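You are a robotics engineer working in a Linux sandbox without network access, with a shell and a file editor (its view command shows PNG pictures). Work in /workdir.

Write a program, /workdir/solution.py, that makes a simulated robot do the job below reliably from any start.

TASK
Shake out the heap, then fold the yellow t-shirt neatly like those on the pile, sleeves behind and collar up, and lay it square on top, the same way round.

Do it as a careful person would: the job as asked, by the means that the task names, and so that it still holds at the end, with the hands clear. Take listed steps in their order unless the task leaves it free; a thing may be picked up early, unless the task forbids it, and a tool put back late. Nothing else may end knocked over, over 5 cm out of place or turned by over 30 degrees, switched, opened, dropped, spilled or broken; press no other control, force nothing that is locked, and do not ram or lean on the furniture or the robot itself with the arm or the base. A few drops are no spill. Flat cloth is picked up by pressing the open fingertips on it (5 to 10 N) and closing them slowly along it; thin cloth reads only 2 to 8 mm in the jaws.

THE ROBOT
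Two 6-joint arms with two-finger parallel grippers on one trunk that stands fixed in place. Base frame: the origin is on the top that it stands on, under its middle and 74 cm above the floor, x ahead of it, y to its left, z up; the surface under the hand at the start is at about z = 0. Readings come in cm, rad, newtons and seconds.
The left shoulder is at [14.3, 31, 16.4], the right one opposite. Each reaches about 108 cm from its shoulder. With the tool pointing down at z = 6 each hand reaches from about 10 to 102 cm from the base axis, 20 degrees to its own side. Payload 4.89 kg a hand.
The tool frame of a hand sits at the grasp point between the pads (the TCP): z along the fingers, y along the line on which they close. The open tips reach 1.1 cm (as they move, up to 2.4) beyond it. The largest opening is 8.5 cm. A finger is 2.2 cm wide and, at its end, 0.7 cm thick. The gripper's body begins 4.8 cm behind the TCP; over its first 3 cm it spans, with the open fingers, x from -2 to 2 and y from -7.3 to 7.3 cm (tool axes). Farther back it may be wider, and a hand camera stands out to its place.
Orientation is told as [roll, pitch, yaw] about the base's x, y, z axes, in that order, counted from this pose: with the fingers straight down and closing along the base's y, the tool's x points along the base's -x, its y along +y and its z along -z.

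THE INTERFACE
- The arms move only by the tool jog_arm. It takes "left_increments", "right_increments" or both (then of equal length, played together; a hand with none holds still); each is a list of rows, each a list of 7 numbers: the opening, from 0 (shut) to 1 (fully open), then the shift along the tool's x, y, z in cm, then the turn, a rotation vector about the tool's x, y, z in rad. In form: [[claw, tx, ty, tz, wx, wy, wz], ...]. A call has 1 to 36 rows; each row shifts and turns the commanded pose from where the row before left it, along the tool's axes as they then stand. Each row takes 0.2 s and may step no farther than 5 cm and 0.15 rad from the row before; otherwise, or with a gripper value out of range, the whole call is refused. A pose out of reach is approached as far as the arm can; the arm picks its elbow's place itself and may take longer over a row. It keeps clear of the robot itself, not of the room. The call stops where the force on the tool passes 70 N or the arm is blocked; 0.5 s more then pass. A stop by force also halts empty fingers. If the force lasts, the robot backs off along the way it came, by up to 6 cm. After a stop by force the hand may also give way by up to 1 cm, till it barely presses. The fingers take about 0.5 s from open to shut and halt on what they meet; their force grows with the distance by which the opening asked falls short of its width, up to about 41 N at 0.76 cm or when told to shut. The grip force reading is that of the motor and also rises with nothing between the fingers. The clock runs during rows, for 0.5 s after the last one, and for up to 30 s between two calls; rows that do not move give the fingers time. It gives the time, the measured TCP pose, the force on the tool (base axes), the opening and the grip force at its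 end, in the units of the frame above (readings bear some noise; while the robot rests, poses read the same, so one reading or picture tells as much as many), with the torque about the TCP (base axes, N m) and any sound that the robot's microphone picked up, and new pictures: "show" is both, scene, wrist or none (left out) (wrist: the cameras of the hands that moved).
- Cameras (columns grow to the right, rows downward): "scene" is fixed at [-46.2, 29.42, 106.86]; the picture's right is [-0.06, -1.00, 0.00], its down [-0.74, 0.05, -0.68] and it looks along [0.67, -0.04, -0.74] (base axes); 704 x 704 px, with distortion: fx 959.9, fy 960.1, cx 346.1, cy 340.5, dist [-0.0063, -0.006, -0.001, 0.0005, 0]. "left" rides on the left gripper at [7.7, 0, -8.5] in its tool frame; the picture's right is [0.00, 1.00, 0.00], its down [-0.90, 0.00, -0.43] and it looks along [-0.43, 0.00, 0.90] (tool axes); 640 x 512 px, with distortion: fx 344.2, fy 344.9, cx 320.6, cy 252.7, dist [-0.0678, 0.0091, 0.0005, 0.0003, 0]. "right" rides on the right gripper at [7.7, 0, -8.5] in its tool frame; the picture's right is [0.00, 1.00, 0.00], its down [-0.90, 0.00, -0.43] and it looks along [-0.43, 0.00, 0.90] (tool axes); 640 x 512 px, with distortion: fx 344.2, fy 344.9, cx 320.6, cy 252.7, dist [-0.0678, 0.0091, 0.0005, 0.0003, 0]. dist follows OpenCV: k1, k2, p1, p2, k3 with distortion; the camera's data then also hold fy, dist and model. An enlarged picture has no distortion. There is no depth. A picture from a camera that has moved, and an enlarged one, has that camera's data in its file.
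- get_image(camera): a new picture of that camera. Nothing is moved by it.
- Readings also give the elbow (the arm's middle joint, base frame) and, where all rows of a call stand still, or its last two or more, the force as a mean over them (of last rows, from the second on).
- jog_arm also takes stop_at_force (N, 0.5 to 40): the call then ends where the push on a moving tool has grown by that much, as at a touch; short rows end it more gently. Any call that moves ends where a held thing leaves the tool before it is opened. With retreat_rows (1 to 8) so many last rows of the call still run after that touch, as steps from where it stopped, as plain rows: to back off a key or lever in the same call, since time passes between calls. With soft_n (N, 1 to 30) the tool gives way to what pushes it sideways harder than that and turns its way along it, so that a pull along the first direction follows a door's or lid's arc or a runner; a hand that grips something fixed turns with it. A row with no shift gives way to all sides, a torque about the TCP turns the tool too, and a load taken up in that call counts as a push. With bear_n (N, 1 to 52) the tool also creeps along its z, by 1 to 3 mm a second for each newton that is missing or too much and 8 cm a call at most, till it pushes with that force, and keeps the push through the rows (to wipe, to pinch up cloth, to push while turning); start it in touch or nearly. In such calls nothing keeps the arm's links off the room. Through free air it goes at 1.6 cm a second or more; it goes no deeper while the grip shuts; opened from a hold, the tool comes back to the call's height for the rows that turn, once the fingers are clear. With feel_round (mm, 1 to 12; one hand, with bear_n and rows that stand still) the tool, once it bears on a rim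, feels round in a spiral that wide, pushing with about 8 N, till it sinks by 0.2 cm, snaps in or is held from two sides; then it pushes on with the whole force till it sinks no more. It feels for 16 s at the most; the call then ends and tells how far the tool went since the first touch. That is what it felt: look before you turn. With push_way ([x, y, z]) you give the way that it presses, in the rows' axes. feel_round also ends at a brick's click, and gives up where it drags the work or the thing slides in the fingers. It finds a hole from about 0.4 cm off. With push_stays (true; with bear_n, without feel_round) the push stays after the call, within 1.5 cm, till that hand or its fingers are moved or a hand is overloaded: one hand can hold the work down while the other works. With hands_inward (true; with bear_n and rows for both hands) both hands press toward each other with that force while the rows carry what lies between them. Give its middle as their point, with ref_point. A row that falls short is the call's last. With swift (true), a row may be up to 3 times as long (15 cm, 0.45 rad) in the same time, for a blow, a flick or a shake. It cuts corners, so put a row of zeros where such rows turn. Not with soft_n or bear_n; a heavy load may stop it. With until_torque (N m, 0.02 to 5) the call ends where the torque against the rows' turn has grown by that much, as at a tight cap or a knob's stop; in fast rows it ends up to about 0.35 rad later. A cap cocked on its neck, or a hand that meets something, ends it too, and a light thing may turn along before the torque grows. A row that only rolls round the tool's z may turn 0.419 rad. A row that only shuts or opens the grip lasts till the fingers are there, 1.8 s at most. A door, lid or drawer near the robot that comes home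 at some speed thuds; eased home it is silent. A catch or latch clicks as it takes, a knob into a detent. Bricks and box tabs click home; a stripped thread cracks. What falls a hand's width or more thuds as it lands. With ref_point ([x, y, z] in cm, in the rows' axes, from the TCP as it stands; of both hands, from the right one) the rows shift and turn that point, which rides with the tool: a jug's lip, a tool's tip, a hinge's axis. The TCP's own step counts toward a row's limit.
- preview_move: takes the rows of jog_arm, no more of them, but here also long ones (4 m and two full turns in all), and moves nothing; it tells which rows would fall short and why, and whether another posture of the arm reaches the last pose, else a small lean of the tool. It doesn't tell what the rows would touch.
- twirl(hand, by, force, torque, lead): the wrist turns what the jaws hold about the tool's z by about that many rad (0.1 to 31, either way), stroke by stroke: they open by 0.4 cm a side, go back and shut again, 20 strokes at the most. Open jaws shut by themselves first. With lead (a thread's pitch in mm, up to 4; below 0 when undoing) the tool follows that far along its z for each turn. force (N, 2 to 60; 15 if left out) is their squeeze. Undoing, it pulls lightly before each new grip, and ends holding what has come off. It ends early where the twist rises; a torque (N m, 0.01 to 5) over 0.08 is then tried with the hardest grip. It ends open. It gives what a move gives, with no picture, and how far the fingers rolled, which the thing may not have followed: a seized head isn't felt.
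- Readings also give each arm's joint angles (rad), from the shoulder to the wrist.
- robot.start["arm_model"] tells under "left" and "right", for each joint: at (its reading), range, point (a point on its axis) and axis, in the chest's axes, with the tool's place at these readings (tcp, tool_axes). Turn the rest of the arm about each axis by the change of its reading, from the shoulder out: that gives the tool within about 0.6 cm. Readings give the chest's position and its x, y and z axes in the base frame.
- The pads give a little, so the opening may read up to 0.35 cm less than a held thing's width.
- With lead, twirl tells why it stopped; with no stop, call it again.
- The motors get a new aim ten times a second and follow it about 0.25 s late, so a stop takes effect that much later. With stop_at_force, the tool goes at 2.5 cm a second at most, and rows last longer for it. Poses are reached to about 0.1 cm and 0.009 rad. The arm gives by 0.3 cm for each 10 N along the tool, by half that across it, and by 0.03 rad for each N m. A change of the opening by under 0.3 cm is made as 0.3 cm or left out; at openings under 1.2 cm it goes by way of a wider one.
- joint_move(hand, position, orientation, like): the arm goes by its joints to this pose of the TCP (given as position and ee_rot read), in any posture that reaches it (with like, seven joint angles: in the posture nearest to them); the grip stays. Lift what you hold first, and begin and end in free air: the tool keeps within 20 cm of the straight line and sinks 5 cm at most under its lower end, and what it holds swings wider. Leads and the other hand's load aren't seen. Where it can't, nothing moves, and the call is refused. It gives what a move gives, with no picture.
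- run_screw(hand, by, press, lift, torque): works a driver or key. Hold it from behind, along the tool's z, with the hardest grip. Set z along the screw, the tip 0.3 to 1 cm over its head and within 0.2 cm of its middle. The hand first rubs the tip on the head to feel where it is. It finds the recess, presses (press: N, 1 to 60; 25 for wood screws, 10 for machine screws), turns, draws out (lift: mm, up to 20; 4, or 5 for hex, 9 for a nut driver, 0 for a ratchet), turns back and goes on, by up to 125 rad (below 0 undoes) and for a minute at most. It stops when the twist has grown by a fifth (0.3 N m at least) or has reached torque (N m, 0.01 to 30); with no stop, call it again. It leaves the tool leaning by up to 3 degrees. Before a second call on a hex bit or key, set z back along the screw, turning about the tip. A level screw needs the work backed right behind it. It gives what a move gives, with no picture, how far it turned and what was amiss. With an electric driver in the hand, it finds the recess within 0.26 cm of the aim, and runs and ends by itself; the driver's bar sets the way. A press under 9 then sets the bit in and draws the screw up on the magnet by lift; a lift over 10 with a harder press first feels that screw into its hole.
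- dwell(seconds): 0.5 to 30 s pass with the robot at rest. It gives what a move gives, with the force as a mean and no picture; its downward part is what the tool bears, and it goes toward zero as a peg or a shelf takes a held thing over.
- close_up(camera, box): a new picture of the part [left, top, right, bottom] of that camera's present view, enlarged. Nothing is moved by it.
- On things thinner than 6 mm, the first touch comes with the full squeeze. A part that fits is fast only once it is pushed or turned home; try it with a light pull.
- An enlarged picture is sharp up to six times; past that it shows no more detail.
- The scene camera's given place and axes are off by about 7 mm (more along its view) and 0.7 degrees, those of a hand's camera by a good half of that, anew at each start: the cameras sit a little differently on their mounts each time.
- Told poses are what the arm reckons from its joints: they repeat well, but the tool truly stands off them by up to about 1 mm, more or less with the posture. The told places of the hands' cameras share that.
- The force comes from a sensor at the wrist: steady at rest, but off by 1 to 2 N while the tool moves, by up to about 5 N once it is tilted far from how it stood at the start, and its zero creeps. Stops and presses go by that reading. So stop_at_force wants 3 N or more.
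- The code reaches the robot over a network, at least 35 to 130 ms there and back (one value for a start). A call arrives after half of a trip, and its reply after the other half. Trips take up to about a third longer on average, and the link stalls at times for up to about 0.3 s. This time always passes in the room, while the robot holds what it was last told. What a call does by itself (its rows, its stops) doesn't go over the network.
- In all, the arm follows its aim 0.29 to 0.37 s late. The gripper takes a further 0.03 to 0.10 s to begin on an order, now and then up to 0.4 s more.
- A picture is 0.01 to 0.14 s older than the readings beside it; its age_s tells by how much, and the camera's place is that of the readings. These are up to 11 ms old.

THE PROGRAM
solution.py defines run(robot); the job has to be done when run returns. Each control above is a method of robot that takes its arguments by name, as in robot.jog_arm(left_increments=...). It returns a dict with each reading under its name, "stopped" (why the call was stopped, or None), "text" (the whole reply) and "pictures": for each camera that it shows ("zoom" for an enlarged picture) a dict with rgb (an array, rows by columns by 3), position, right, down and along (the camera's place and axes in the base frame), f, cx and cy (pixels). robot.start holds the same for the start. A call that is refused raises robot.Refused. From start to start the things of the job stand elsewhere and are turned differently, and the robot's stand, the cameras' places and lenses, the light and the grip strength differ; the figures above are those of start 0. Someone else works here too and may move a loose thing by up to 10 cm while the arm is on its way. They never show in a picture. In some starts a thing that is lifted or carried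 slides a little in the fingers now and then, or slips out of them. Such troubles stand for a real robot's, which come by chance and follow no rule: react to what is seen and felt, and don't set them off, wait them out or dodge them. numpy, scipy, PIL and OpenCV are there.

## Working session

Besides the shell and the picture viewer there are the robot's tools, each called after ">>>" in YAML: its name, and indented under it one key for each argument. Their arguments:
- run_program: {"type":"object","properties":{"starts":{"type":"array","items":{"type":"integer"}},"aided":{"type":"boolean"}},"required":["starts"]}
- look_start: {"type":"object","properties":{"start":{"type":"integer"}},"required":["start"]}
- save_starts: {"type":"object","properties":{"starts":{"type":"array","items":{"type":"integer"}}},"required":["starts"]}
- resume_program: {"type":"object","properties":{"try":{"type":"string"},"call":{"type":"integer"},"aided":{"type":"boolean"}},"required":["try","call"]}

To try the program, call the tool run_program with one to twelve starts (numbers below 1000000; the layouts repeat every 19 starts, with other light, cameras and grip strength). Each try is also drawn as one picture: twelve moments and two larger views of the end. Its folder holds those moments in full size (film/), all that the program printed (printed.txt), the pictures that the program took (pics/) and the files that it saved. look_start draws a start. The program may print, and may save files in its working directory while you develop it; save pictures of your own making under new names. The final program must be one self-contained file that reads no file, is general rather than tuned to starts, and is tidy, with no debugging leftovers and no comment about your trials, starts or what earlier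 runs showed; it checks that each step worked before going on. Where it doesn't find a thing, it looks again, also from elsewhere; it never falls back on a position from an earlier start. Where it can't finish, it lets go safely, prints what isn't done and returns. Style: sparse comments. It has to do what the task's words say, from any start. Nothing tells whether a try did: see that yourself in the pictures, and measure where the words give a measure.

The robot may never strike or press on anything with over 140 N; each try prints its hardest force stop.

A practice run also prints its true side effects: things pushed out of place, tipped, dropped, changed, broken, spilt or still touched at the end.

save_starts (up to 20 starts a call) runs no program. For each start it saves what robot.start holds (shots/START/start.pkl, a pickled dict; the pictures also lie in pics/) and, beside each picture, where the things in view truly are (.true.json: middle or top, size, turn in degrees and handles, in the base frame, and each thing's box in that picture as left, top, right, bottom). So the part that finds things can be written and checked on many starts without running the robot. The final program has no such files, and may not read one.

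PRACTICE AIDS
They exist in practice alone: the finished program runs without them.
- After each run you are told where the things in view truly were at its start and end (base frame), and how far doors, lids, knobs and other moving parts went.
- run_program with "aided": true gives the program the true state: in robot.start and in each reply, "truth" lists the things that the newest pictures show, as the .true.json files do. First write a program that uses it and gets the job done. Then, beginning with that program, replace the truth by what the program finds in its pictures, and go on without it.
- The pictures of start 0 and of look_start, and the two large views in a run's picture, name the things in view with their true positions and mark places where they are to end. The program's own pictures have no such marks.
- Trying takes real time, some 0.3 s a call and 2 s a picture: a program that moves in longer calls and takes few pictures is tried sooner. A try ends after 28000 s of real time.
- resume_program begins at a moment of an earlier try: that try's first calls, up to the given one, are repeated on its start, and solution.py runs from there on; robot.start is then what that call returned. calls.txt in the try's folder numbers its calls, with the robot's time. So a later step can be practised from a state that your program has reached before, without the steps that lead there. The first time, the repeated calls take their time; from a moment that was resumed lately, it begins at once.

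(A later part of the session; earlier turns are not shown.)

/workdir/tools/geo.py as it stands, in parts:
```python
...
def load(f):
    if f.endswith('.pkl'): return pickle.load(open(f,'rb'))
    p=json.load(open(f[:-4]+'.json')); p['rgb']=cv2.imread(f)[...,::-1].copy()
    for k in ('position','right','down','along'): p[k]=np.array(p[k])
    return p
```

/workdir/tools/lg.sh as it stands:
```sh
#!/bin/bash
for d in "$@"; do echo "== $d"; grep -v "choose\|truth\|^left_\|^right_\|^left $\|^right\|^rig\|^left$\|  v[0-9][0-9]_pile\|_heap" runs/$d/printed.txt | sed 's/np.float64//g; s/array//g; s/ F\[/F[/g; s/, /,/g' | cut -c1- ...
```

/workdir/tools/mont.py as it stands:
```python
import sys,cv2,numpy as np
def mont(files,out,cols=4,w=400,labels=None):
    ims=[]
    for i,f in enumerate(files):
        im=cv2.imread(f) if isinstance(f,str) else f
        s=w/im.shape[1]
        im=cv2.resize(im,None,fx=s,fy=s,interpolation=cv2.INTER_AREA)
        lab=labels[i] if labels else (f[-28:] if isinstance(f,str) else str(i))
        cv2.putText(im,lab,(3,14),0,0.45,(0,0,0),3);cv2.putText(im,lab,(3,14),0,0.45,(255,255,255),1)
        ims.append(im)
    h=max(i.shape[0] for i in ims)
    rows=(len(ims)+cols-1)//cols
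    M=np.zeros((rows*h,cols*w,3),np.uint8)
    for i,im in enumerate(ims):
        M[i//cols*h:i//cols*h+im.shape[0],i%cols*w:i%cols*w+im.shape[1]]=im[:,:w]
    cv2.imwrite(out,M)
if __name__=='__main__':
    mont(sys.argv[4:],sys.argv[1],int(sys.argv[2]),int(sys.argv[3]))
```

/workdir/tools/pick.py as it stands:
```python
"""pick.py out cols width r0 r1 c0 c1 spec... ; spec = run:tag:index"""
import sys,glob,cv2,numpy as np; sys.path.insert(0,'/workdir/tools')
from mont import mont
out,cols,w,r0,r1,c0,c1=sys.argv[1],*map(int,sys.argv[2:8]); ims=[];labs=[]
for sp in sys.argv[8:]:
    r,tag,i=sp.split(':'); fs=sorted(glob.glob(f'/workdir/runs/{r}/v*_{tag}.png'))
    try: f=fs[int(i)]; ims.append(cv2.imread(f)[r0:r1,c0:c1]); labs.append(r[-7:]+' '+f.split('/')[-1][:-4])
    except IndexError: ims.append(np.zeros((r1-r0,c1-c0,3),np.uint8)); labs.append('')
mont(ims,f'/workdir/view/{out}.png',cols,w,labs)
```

View /workdir/view/a.png

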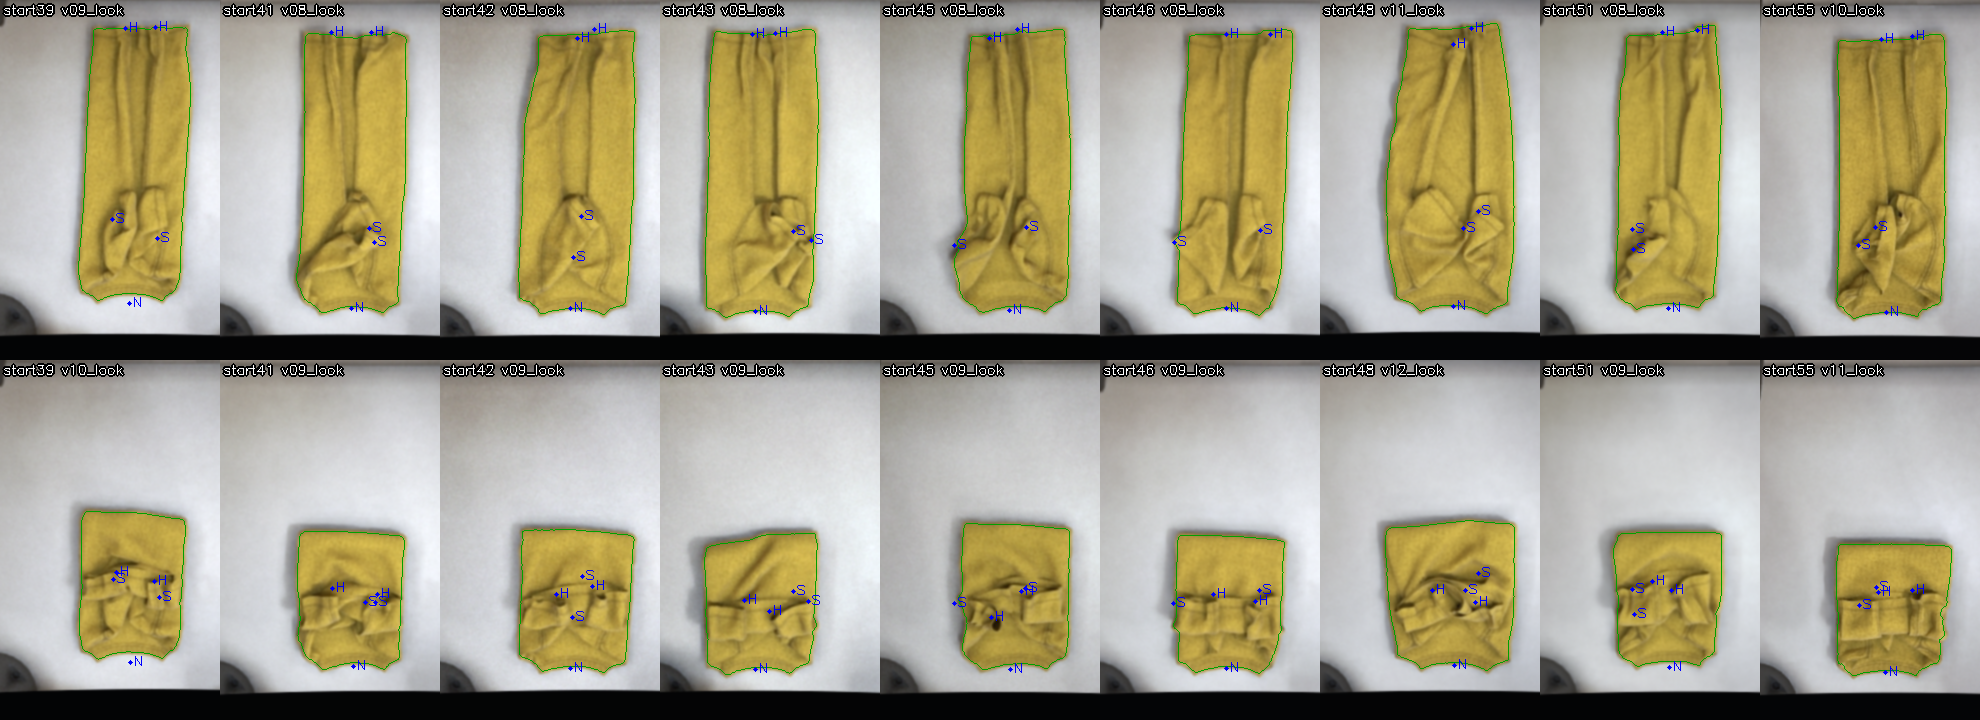

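```bash
cd /workdir && for s in 39 41 42 43 45 46 48 51 55; do echo "== $s"; grep -h "truth H\|place\|edges off" runs/025_start$s/printed.txt | tail -4 | sed 's/np.float64//g; s/array//g; s/, /,/g' | cut -c1-260; done; ls runs/025_start39 runs/025_start39/pics | head -50 | tr '\n' ' '; head -c 1500 runs/025_start39/calls.txt
```

```text
== 39
    place [([-31.,-17.,-77.]),([-7.,17.,97.])]
    truth H [[29.6,-11.9,9.3],[31.0,-21.7,7.8]] S [[33.7,-20.7,13.8],[30.9,-10.7,13.9]] N [34.3,-17.6,1.6] open 0.08 top 29.2 box [[25.6,-8.3,11.7],[28.6,-24.2,9.0],[35.5,-24.0,21.5],[32.8,-7.4,22.1]]
    truth H [[20.6,-12.3,6.6],[24.6,-24.9,7.1]] S [[22.8,-22.6,7.7],[20.2,-11.0,6.8]] N [31.4,-17.2,4.7] open 0.3 top 10.5 box [[3.8,-10.5,7.5],[7.7,-28.7,9.3],[33.8,-22.7,5.2],[31.0,-7.9,5.8]]
    edges off (rear,right / front,left) [[-1.0,0.0],[1.8,-0.7]] fill 0.89
== 41
    place [([  -8., -16.,-112.]),([ 0., 0.,67.])]
    truth H [[41.7,-20.5,8.3],[39.8,-32.2,5.4]] S [[41.2,-29.1,13.9],[39.9,-27.5,15.6]] N [46.1,-27.2,3.7] open 0.1 top 29.2 box [[36.0,-33.2,7.9],[42.4,-34.6,5.6],[48.6,-18.7,9.5],[41.4,-15.6,10.1]]
    truth H [[35.2,-17.2,7.3],[35.1,-30.3,6.6]] S [[29.7,-24.0,7.2],[28.2,-21.7,6.7]] N [40.2,-22.5,6.4] open 0.28 top 10.4 box [[14.4,-24.3,8.2],[37.3,-30.6,6.9],[42.0,-15.5,7.9],[19.4,-6.7,7.2]]
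    edges off (rear,right / front,left) [[-2.1,1.3],[0.6,0.3]] fill 0.88
== 42
    place [([ -7.,-17.,-77.]),([ 35.,  5.,103.])]
    truth H [[37.3,-7.7,7.2],[41.0,-26.7,5.1]] S [[42.1,-18.5,9.7],[41.6,-19.6,14.6]] N [43.2,-18.0,1.8] open 0.09 top 28.3 box [[33.8,-9.1,9.2],[38.0,-28.9,6.8],[44.9,-26.8,22.6],[42.1,-8.4,6.8]]
    truth H [[29.2,-8.8,1.3],[36.8,-30.1,6.7]] S [[32.4,-20.3,7.4],[27.6,-22.6,7.9]] N [38.7,-18.6,4.0] open 0.32 top 9.8 box [[12.5,-14.1,8.2],[17.7,-33.1,8.7],[40.3,-27.8,5.0],[36.8,-9.3,6.1]]
    edges off (rear,right / front,left) [[-0.1,-0.8],[1.6,1.1]] fill 0.87
== 43
    place [([ -1.,-18.,-76.]),([ 18.,  2.,104.])]
    truth H [[32.8,-4.3,6.1],[34.2,-14.6,6.9]] S [[34.8,-18.2,16.3],[36.2,-14.3,15.8]] N [36.3,-8.8,3.6] open 0.08 top 28.9 box [[29.2,-1.0,7.4],[32.1,-19.7,7.7],[38.5,-18.2,25.4],[35.2,-0.1,15.7]]
    truth H [[27.3,-5.5,7.2],[29.1,-17.6,6.6]] S [[21.2,-23.0,7.1],[22.6,-18.7,8.0]] N [31.6,-11.4,6.4] open 0.28 top 10.4 box [[6.1,-6.8,8.2],[9.8,-25.3,9.6],[32.0,-20.0,6.7],[29.9,-2.2,7.0]]
    edges off (rear,right / front,left) [[-1.4,0.0],[0.3,-0.3]] fill 0.88
== 45
    place [([-18., -2.,-97.]),([-49., 10., 78.])]
    truth H [[29.0,-16.6,8.4],[28.4,-29.4,5.5]] S [[27.9,-25.6,12.7],[29.0,-13.7,10.3]] N [32.0,-23.2,1.4] open 0.08 top 28.9 box [[25.1,-30.4,8.4],[30.6,-32.9,24.5],[32.5,-14.0,24.7],[25.2,-13.3,10.8]]
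    truth H [[20.9,-13.7,6.9],[23.6,-30.4,7.3]] S [[17.7,-24.3,6.7],[21.5,-11.8,6.4]] N [29.2,-21.6,5.0] open 0.3 top 10.7 box [[2.7,-28.3,8.9],[27.9,-29.9,6.0],[31.6,-16.4,6.7],[3.7,-10.7,7.7]]
    edges off (rear,right / front,left) [[-1.5,1.3],[2.5,1.3]] fill 0.86
== 46
    place [([ -2.,-18.,-74.]),([ 47., 19.,114.])]
    truth H [[33.0,-10.0,6.9],[35.9,-21.9,6.2]] S [[38.6,-21.6,15.7],[33.6,-8.7,9.9]] N [38.6,-15.4,2.9] open 0.09 top 28.9 box [[28.8,-7.3,9.1],[33.4,-25.0,6.8],[41.5,-23.4,8.2],[35.5,-5.6,23.3]]
    truth H [[27.4,-11.7,6.8],[29.7,-24.7,7.8]] S [[23.9,-26.6,8.7],[25.3,-11.4,7.8]] N [34.7,-17.6,5.8] open 0.29 top 10.5 box [[7.6,-12.7,7.6],[12.4,-30.6,8.6],[35.2,-27.0,6.8],[32.7,-8.8,6.4]]
    edges off (rear,right / front,left) [[-1.3,-0.2],[1.6,-0.4]] fill 0.87
== 48
    place [([-14.,-32.,-95.]),([-6.,17.,80.])]
    truth H [[38.2,-19.0,6.4],[37.0,-33.3,7.4]] S [[38.2,-29.8,17.7],[37.8,-26.2,9.8]] N [41.4,-27.1,1.0] open 0.1 top 28.2 box [[33.6,-34.7,8.5],[40.1,-35.5,23.3],[45.2,-16.7,9.7],[38.2,-14.8,6.7]]
    truth H [[34.1,-17.8,6.7],[29.6,-34.0,6.4]] S [[22.8,-27.3,6.7],[31.0,-25.3,6.8]] N [38.2,-26.3,4.3] open 0.33 top 10.2
    edges off (rear,right / front,left) [[-0.6,-1.2],[2.2,0.9]] fill 0.88
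== 51
    place [([-10.,-15.,-85.]),([18.,-1.,94.])]
    truth H [[43.5,-18.8,6.4],[44.8,-30.3,5.4]] S [[48.1,-17.1,14.4],[45.4,-16.4,9.3]] N [50.3,-23.6,1.7] open 0.1 top 28.3 box [[40.7,-30.8,6.9],[49.3,-31.0,10.3],[49.6,-14.1,5.1],[41.0,-14.2,8.0]]
    truth H [[39.2,-19.7,7.3],[40.2,-35.0,5.6]] S [[32.8,-18.5,9.3],[37.1,-17.4,7.7]] N [45.3,-24.5,5.7] open 0.29 top 10.4 box [[20.7,-32.9,9.5],[44.0,-32.5,7.3],[44.3,-15.8,8.2],[20.0,-14.8,7.4]]
    edges off (rear,right / front,left) [[-0.6,-1.0],[2.9,-1.5]] fill 0.87
== 55
    place [([ -7.,-17.,-98.]),([-31., 17., 76.])]
    truth H [[29.1,-17.6,5.2],[28.3,-29.4,6.6]] S [[31.2,-23.3,14.6],[30.3,-17.3,12.9]] N [32.8,-25.8,3.3] open 0.09 top 28.9 box [[23.9,-31.9,7.1],[31.5,-34.9,6.6],[35.5,-15.9,4.4],[27.0,-14.4,8.0]]
    truth H [[26.1,-15.6,6.4],[23.4,-29.2,6.9]] S [[17.4,-21.3,7.2],[19.2,-15.1,7.1]] N [28.3,-24.5,5.6] open 0.31 top 9.9 box [[2.3,-29.9,7.3],[24.5,-33.8,6.4],[29.0,-14.1,7.0],[5.0,-10.7,8.9]]
    edges off (rear,right / front,left) [[-0.8,-1.2],[1.1,-0.1]] fill 0.91
runs/025_start39: calls.txt film film.png pics printed.txt solution.py v01_pile.pkl v01_pile.png v02_look.pkl v02_look.png v03_heap.pkl v03_heap.png v04_line.pkl v04_line.png v05_line.pkl v05_line.png v06_look.pkl v06_look.png v07_look.pkl v07_look.png v08_look.pkl v08_look.png v09_look.pkl v09_look.png v10_look.pkl v10_look.png v11_pile.pkl v11_pile.png v12_end.pkl v12_end.png  runs/025_start39/pics: 000_left.json 000_left.png 000_right.json 000_right.png 000_scene.json 000_scene.png 002_left.json 002_left.png 004_right.json 004_right.png 007_right.json 007_right.png 026_left.json 026_left.png 029_left.json 029_left.png 041_left.json 1 1.8 s jog_arm
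2 1.9 s get_image
3 3.5 s jog_arm
4 3.6 s get_image
5 5.2 s jog_arm
6 5.3 s get_image
7 7.7 s jog_arm
8 9.5 s jog_arm
9 10.4 s jog_arm
10 11.6 s jog_arm
11 13.2 s jog_arm
12 15.1 s jog_arm
13 16.0 s jog_arm
14 17.5 s jog_arm
15 19.1 s jog_arm
16 21.6 s jog_arm
17 23.5 s jog_arm
18 24.7 s jog_arm
19 26.2 s jog_arm
20 27.6 s jog_arm
21 27.7 s get_image
22 29.0 s jog_arm
23 30.6 s jog_arm
24 30.7 s get_image
25 32.5 s jog_arm
26 35.0 s jog_arm
27 39.5 s jog_arm
28 41.3 s jog_arm
29 45.9 s jog_arm
30 47.1 s jog_arm
31 48.6 s jog_arm
32 50.6 s jog_arm
33 50.7 s get_image
34 52.6 s jog_arm
35 54.0 s jog_arm
36 57.5 s jog_arm
37 61.5 s jog_arm
38 63.3 s jog_arm
39 67.9 s jog_arm
40 69.5 s jog_arm
41 69.5 s get_image
42 71.4 s jog_arm
43 72.8 s jog_arm
44 77.4 s jog_arm
45 80.5 s jog_arm
46 84.6 s jog_arm
47 86.4 s jog_arm
48 90.4 s jog_arm
49 91.6 s jog_arm
50 93.2 s jog_arm
51 95.0 s jog_arm
52 95.1 s get_image
53 98.8 s jog_arm
54 100.2 s jog_arm
55 109.2 s jog_arm
56 112.4 s jog_arm
57 114.2 s jog_arm
58 118.8 s jog_arm
59 121.1 s jog_arm
60 123.1 s jog_arm
61 123.2 s get_image
62 127.6 s jog_arm
63 129.0 s jog_arm
64 132.4 s jog_arm
65 135.6 s jog_arm
66 137.8 s jog_arm
67 140.7 s jog_arm
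68 140.8 s get_image
69 144.9 s jog_arm
70 147.2 s jog_arm
71 150.6 s jog_arm
72 153.8 s jog_arm
73 156.0 s jog_arm
74 158.0 s jog_arm
75 158.1 s get_image
76 160.7 s jog_arm
77 162.1 s jog_arm
78 168.6 s jog_arm
79 172.2 s jog_arm
80 174.2 s jog_arm
81 176.0 s jog_arm
82 176.1 
```

```bash
cd /workdir && for s in 39 41 42 43 45 46 48 51 55; do echo "== $s"; grep -h "flat?" runs/025_start$s/printed.txt | tail -1 | sed 's/np.float64//g' | cut -c10-200;  grep -h "    side" runs/025_start$s/printed.txt | cut -c1-130; done; python tools/pick.py a 5 390 150 380 20 420 $(for s in 45 46 39 43 55; do echo 025_start$s:look:-4; done) $(for s in 45 46 39 43 55; do echo 025_start$s:look:-2; done)
```

```text
== 39
 widths [32.6 32.7 32.7 32.7 32.6] middles [ 0.2  0.1  0.  -0.1 -0.3] collar 0.45 hem [45.7 46.4] sleeves -19.8 21.2 [13.1 18.7] -3.1
    side -1 edge [8.3 8.2 8.2 8.  8.2 8.2 8.2 8.3 8.4 8.4 8.2 7.9 7.4] max 8.4 hem 46.2 [13.4 18.7] -3.1
    side 1 edge [8.8 8.7 8.6 8.5 8.5 8.6 8.7 8.7 8.7 8.7 8.7 8.7 8.5] max 8.8 hem 46.3 [13.3 18.6] -3.4
== 41
 widths [32.4 32.2 32.4 32.4 32.4] middles [ 0.2  0.1  0.  -0.1 -0.4] collar 0.55 hem [46.9 47.9] sleeves -19.0 26.6 [10.6 18.1] -1.9
    side -1 edge [7.3 7.4 7.5 7.5 7.6 7.9 8.  8.1 8.  7.9 7.8 7.7 7.6] max 8.1 hem 47.2 [11.2 17.8] -1.6
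    side 1 edge [9.8 9.4 9.2 9.1 8.9 9.  8.9 9.  9.  9.1 9.2 9.3 9.3] max 9.8 hem 47.2 [11.2 17.7] -1.5
== 42
 widths [33.  33.  32.9 33.  33. ] middles [ 0.2  0.1 -0.  -0.1 -0.2] collar 0.42 hem [47.2 48. ] sleeves -22.0 23.0 [10.5 18. ] -2.4
    side -1 edge [8.6 8.8 8.8 8.9 8.9 9.  8.9 9.  8.9 8.8 8.9 8.6 8.4] max 9.1 hem 47.8 [11.1 17.5] -1.9
    side 1 edge [9.7 9.6 9.5 9.5 9.4 9.5 9.4 9.4 9.5 9.3 8.7 8.2 7.5] max 9.7 hem 47.8 [11.1 17.6] -1.9
== 43
 widths [33.7 33.5 33.5 33.6 33.7] middles [ 0.2  0.1  0.  -0.1 -0.2] collar 0.44 hem [47.8 48.1] sleeves -18.5 24.4 [10.5 23.7] -1.7
    side -1 edge [8.7 8.8 8.7 8.8 8.8 8.8 8.9 9.  9.  9.  8.9 8.6 8.3] max 9.0 hem 48.4 [10.7 23.5] -1.5
    side 1 edge [9.1 9.3 9.4 9.3 9.2 9.3 9.2 9.2 9.3 9.5 9.4 9.5 9.4] max 9.5 hem 48.3 [10.7 23.5] -1.6
== 45
 widths [33.3 33.5 33.3 33.3 33.5] middles [ 0.1  0.  -0.   0.  -0. ] collar 0.35 hem [46.7 47.4] sleeves -20.9 17.8 [11.2 17.8] -0.5
    side -1 edge [9.  9.  8.9 9.1 9.1 9.2 9.2 9.1 9.1 8.9 8.7 8.4 8.2] max 9.2 hem 47.5 [11.4 17.7] -0.5
    side 1 edge [ 9.6 10.1  9.6  8.1  8.3  8.5  8.6  8.6  8.5  8.3  8.3  8.2  8.1] max 10.1 hem 47.6 [11.3 17.7] -0.6
== 46
 widths [33.5 33.3 33.2 33.4 33.9] middles [ 0.3  0.2  0.  -0.1 -0.1] collar 0.29 hem [47.1 47.9] sleeves -21.0 19.0 [10.9 19. ] -2.5
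    side -1 edge [8.1 8.5 8.5 8.4 8.5 8.5 8.7 8.7 8.7 8.6 8.8 8.9 9. ] max 9.1 hem 47.9 [11.3 18.6] -2.1
    side 1 edge [8.7 8.8 9.5 8.7 8.6 8.5 8.6 8.6 8.7 8.6 8.5 8.3 8.3] max 9.5 hem 48.2 [10.9 18.5] -1.9
== 48
 widths [32.3 32.7 32.8 33.7 34.5] middles [-0.6 -0.4 -0.   0.4  0.9] collar 0.28 hem [47.  48.4] sleeves -23.7 22.9 [11.4 18. ] -0.9
    side -1 edge [9.3 9.7 9.7 9.8 9.8 9.7 9.7 9.5 9.3 9.1 8.9 8.5 8. ] max 9.9 hem 48.4 [11.5 17.9] -0.9
    side 1 edge [10.1 10.8 11.2 11.3 11.5 11.5 11.4 11.1 10.7 10.   9.9  9.2  8.8] max 11.5 hem 48.6 [11.3 17.8] -0.9
== 51
 widths [32.7 32.8 32.8 32.7 32.7] middles [ 0.3  0.1  0.  -0.1 -0.4] collar 0.41 hem [46.2 46.8] sleeves -25.5 19.5 [11.7 19.1] -1.3
    side -1 edge [8.  8.2 8.3 8.4 8.3 8.3 8.3 8.4 8.4 8.4 8.2 8.  7.6] max 8.5 hem 47.7 [12. 19.] -1.3
    side 1 edge [8.5 8.6 8.5 8.4 8.5 8.5 8.6 8.5 8.8 8.7 8.6 8.1 7.9] max 8.8 hem 47.8 [11.9 19. ] -1.4
== 55
 widths [32.7 32.3 32.2 32.  32.5] middles [ 0.4  0.1  0.  -0.1 -0.4] collar 0.47 hem [46.6 48.2] sleeves -24.2 19.9 [10.2 19.1] -1.6
    side -1 edge [9.  9.3 9.3 9.2 9.3 9.2 9.  9.  9.  9.1 9.1 9.  8.8] max 9.4 hem 47.8 [10.4 18.9] -1.4
    side 1 edge [8.5 8.4 8.4 8.4 8.4 8.5 8.5 8.6 8.7 8.7 8.8 9.  9.3] max 9.3 hem 47.8 [10.4 18.8] -1.3
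```

View /workdir/view/a.png

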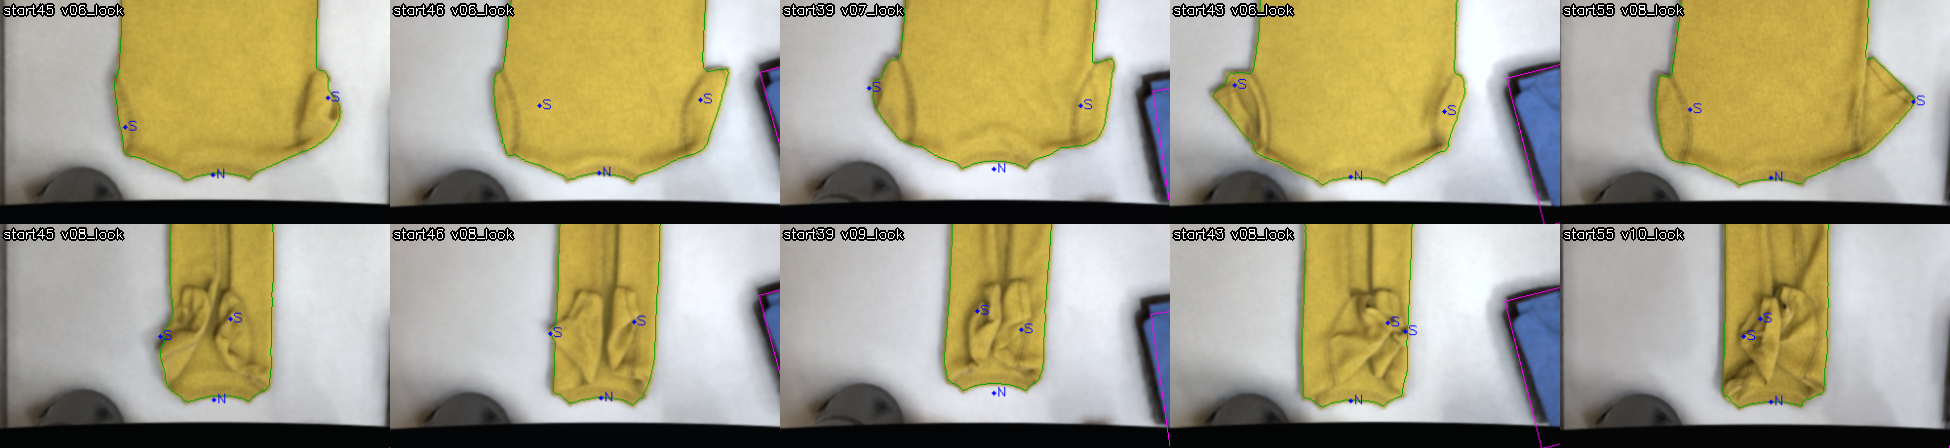

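```bash
cd /workdir && sed -n '/def fold_side(/,/def fold_up/p' /tmp/src_022/c_job.py; W=170 tools/lg.sh 022_start31 | tail -22; sed -n 4,12p runs/025_start39/printed.txt | cut -c1-250; cat tools/fake.py | head -60
```

```text
    def fold_side(self, shirt, frame, s, line):
        """Turns one side with its sleeve over."""
        H = self.hands
        a, b = frame.local(shirt.outline).T
        b = s * b
        end = min(np.median(a[(a > 35) & (np.abs(b) < line)]) - 2.5, (H.walls[0] - 7.5 - frame.place((0, s * HEM[1]))[0]) / frame.axis[0])
        tip = np.argmax(np.where(a < 26, b - 0.4 * a, -99))
        cuff = [(0.5 * k, shirt.outline[np.argmax(np.where((a < 26) & (a >= a[tip] + k), b - 0.4 * a, -99))]) for k in (0, 2, 4.5)]
        sleeve = self.turning(frame, s, line, cuff, True)
        hem = self.turning(frame, s, line - TAPER, [(0, frame.place((end, s * b[np.abs(a - end) < 1].max())))], False)
        ways, grips = self.plan({"left": sleeve, "right": hem}, 1.3, [{"left": hem, "right": sleeve}, {"left": sleeve}])
        for h in ways: print("   ", h, grips[h].centre.round(1), euler(grips[h].axes), euler(ways[h][-1][1]))  #dbg
        self.pinch(grips)
        self.carry(ways)

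    def fold_sides(self, shirt, frame):
        line = self.hands.pile.width / 2 - 1.4
        for s in (-1, 1):
            self.fold_side(shirt, frame, s, line)
            for last in (False, False, True):
                shirt = self.look(1.3)
                if s < 0:
                    frame = shirt.fit(frame, np.vstack([COLLAR[COLLAR[:, 1] > -8], BODY[BODY[:, 1] > 0]]))
                a, b = frame.local(shirt.outline).T
                edge, excess = s * b[(s * b > 0) & (a > 6) & (a < a.max() - 4)], (s * b).max() - line
                print("    side", s, "edge", np.percentile(edge, [0, 50, 100]).round(1), "hem", a.max().round(1))  #dbg
                if np.median(edge) < line - 2.5 or a.max() < 41 or excess > 1.8 and last:
                    raise Trouble("a side did not fold over neatly")
                if excess <= 1.8:
                    break
                tuck = self.turning(frame, s, line, [(0, shirt.outline[np.argmax(s * b * (shirt.outline[:, 0] < self.hands.walls[0] - 7.5))])], True)
                self.hands.travel({"left": PARK["left"]})
                ways, grips = self.plan({"left": tuck}, 1.3, [{"right": tuck}])
                self.pinch(grips)
                self.carry(ways)
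        return shirt, frame

    def fold_up(self, shirt, frame):
    right [56.6  2.4] [  0. -27.  17.] [-33. -11.  28.]
[1979|186] pinched l[22.2,3.0,2.6]F[-0.5,-2.9,8.1] w0.33 r[56.1,4.4,2.8]F[-1.6,-1.3,7.8] w0.29
[2015|189] carried l[23.0,17.7,4.5]F[0.7,-0.9,0.2] w0.33 r[56.4,14.8,3.4]F[-0.6,1.6,1.0] w0.29
  v10_look area 1132
    side -1 edge [7.9 8.6 9.4] hem 46.4
    left [25.8 37.2] [ 0. 15. -4.] [36. 12.  5.]
    right [56.6 33.7] [  0. -27.  16.] [ 40. -33.  -5.]
[2081|202] pinched l[26.0,35.2,3.1]F[-1.6,0.9,9.1] w0.33 r[56.0,31.5,2.8]F[-0.2,2.5,9.7] w0.36
[2116|204] carried l[25.2,20.8,4.8]F[1.3,0.0,3.4] w0.29 r[54.6,18.4,3.6]F[-1.1,0.7,4.0] w0.36
  v11_look area 784
    side 1 edge [ 6.2  9.7 11.1] hem 46.5
[2242|223] pinched l[20.6,27.8,2.9]F[-2.4,1.1,9.4] w0.72 r[38.0,-22.0,37.9]F[0.0,0.4,0.0] w4.28
[2278|226] carried l[20.8,24.2,4.6]F[0.3,-0.4,2.6] w0.48 r[38.0,-22.0,37.9]F[0.0,0.1,0.1] w4.28
  v12_look area 798
    side 1 edge [ 6.2 10.3 12.8] hem 46.4
[2389|244] pinched l[24.6,29.1,2.9]F[-0.5,1.3,8.4] w0.75 r[38.1,-22.0,38.0]F[-0.2,-0.1,-0.2] w4.28
[2421|246] carried l[24.8,24.0,4.6]F[0.2,0.1,3.6] w0.48 r[38.1,-22.0,38.0]F[-0.2,0.0,-0.2] w4.28
  v13_look area 792
    side 1 edge [ 6.3 10.5 12.8] hem 46.3
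Trying again: a side did not fold over neatly
[2441|250] trouble l[42.1,17.6,49.9]F[-0.9,-0.9,0.5] w8.52 r[38.0,-22.0,38.1]F[-0.1,-0.1,-0.3] w4.28
Not done: the shirt is not folded on the pile,because a side did not fold over neatly
    truth H [[22.6, 30.3, 0.2], [30.4, 30.2, 0.1]] S [[29.4, 17.9, 0.1], [26.3, 36.4, 0.3]] N [38.0, 20.5, 0.2] open 0.17 top 12.8
    truth blue [18.0, -17.6, 5.2] 8.0
pile [ 17.5 -18.1] 8.4 [23.5 21.   6.6]
    pairs []
    choose: room 2.8 cost 0.0
fell short 3.1 time_s: 9.5
left_position: [32.0, 32.05, 58.02]
left_ee_rot: [0.0, -0.083, -0.356]
left_force: [0.0, 0.2, 0.6]
"""Kinematic stand-in for the robot: catches crashes and unreachable ways before a real run."""
import sys, pickle, numpy as np, importlib.util, os
from scipy.spatial.transform import Rotation as Rot
DOWN=np.diag([-1.,1,-1])
def module(path='/workdir/solution.py'):
    sp=importlib.util.spec_from_file_location('sol',path); S=importlib.util.module_from_spec(sp); sp.loader.exec_module(S); return S
class Fake:
    class Refused(Exception): pass
    def __init__(s,S,start=14,draw=None):
        s.S=S; s.start=pickle.load(open(f'/workdir/shots/{start}/start.pkl','rb')); s.st=dict(s.start)
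        s.arms={h:S.Arm(s.start['arm_model'][h],np.array(s.start['chest position'])) for h in S.HANDS}
        s.draw=draw; s.log=[]
    def jog_arm(s,left_increments=None,right_increments=None,**kw):
        st=dict(s.st); n=0
        for h,rows in(('left',left_increments),('right',right_increments)):
            if rows is None: continue
            assert 1<=len(rows)<=36; n=len(rows)
            p=np.array(st[h+'_position']); R=Rot.from_euler('xyz',st[h+'_ee_rot']).as_matrix()@DOWN
            q=np.array(st[h+'_joint angles'])[s.S.Arm.JOINTS]
            for r in rows:
                m=3 if kw.get('swift') else 1
                assert 0<=r[0]<=1 and np.linalg.norm(r[1:4])<=5*m and np.linalg.norm(r[4:])<=.15*m,r
                p=p+R@r[1:4]; R=R@Rot.from_rotvec(r[4:]).as_matrix(); q=s.arms[h].inverse(p[None],R[None],q[None])[0][0]
            st[h+'_position']=list(p); st[h+'_ee_rot']=list(Rot.from_matrix(R@DOWN).as_euler('xyz')); st[h+'_width']=max(0.3,rows[-1][0]*8.5)
            st[h+'_joint angles']=list(np.insert(q,2,0))
        st['time_s']+=n*.2+.6; st['stopped']=None; s.st=st; s.log.append(st); return st
    def dwell(s,seconds): s.st=dict(s.st,time_s=s.st['time_s']+seconds); return s.st
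    def get_image(s,camera):
        if camera=='scene': return dict(pictures={'scene':s.start['pictures']['scene']})
        p=np.array(s.st[camera+'_position']); R=Rot.from_euler('xyz',s.st[camera+'_ee_rot']).as_matrix()@DOWN
        pic=dict(position=p+R@[7.7,0,-8.5],right=R@[0,1,0],down=R@[-.9026,0,-.4305],along=R@[-.4305,0,.9026],f=344.2,cx=320.,cy=253.)
        im=np.full((512,640,3),(170,155,135),np.uint8)
        import cv2
        for poly,z,col in s.draw(s):
            uv=s.S.project(pic,np.c_[np.array(poly,float),np.full(len(poly),z)]); cv2.fillPoly(im,[uv.round().astype(np.int32)],col)
        pic['rgb']=im; return dict(pictures={camera:pic})
```

```bash
cd /workdir && sed -n 9,24p runs/025_start39/printed.txt | cut -c1-200; grep -A12 -m1 "fell short" runs/025_start44/printed.txt | cut -c1-120 | tr '\n' ' '; echo; grep -B3 -A1 "Trying again" runs/025_start39/printed.txt | cut -c1-200; python - <<'EOF'
import json
for f in ('004_right','007_right'):
    d=json.load(open(f'/workdir/runs/025_start39/pics/{f}.json')); print({k:v for k,v in d.items() if k in('position','along','right')})
EOF
```

```text
fell short 3.1 time_s: 9.5
left_position: [32.0, 32.05, 58.02]
left_ee_rot: [0.0, -0.083, -0.356]
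left_force: [0.0, 0.2, 0.6]
left_wrist_torque: [-0.01, -0.02, 0.0]
left_width: 4.24
left_finger_force: 0.1
left_joint angles: [-0.18, -0.415, 0.0, 1.258, 0.915, 1.529, -0.532]
left_elbow: [-10.79, 38.31, 55.3]
right_p
fell short 3.2 time_s: 10.4
left_position: [32.01, 32.04, 58.02]
left_ee_rot: [0.0, -0.083, -0.356]
left_force: [-0.2, 0.2, 0.6]
left_wrist_torque: [-0.02, -0.05, -0.01]
left_width: 4.24
fell short 2.2 time_s: 8.6 left_position: [32.03, 31.98, 58.08] left_ee_rot: [0.003, -0.085, -0.349] left_force: [0.3, 0.4, -0.2] left_wrist_torque: [-0.06, 0.03, 0.0] left_width: 4.33 left_finger_force: 0.1 left_joint angles: [-0.175, -0.414, 0.0, 1.255, 0.916, 1.531, -0.522] left_elbow: [-10.69, 38.42, 55.29] ri fell short 2.2 time_s: 9.5 left_position: [32.04, 31.97, 58.08] left_ee_rot: [0.002, -0.085, -0.349] 
left_joint angles: [-0.178, -0.415, 0.0, 1.257, 0.915, 1.529, -0.532]
left_elbow: [-10.7, 38.3, 55.3]
right
Trying again: an arm was held up
[64|26] trouble l[32.0, 32.0, 58.0] F[-0.5, -0.2, 0.4] w4.24 r[36.4, -0.2, 29.9] F[0.0, 0.1, 0.3] w8.52
{'position': [19.85, -17.17, 49.8], 'right': [-0.0028, 1.0, -0.0092], 'along': [0.2338, -0.0082, -0.9722]}
{'position': [25.99, -0.18, 49.85], 'right': [-0.0041, 0.9999, -0.0101], 'along': [0.2315, -0.0089, -0.9728]}
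```

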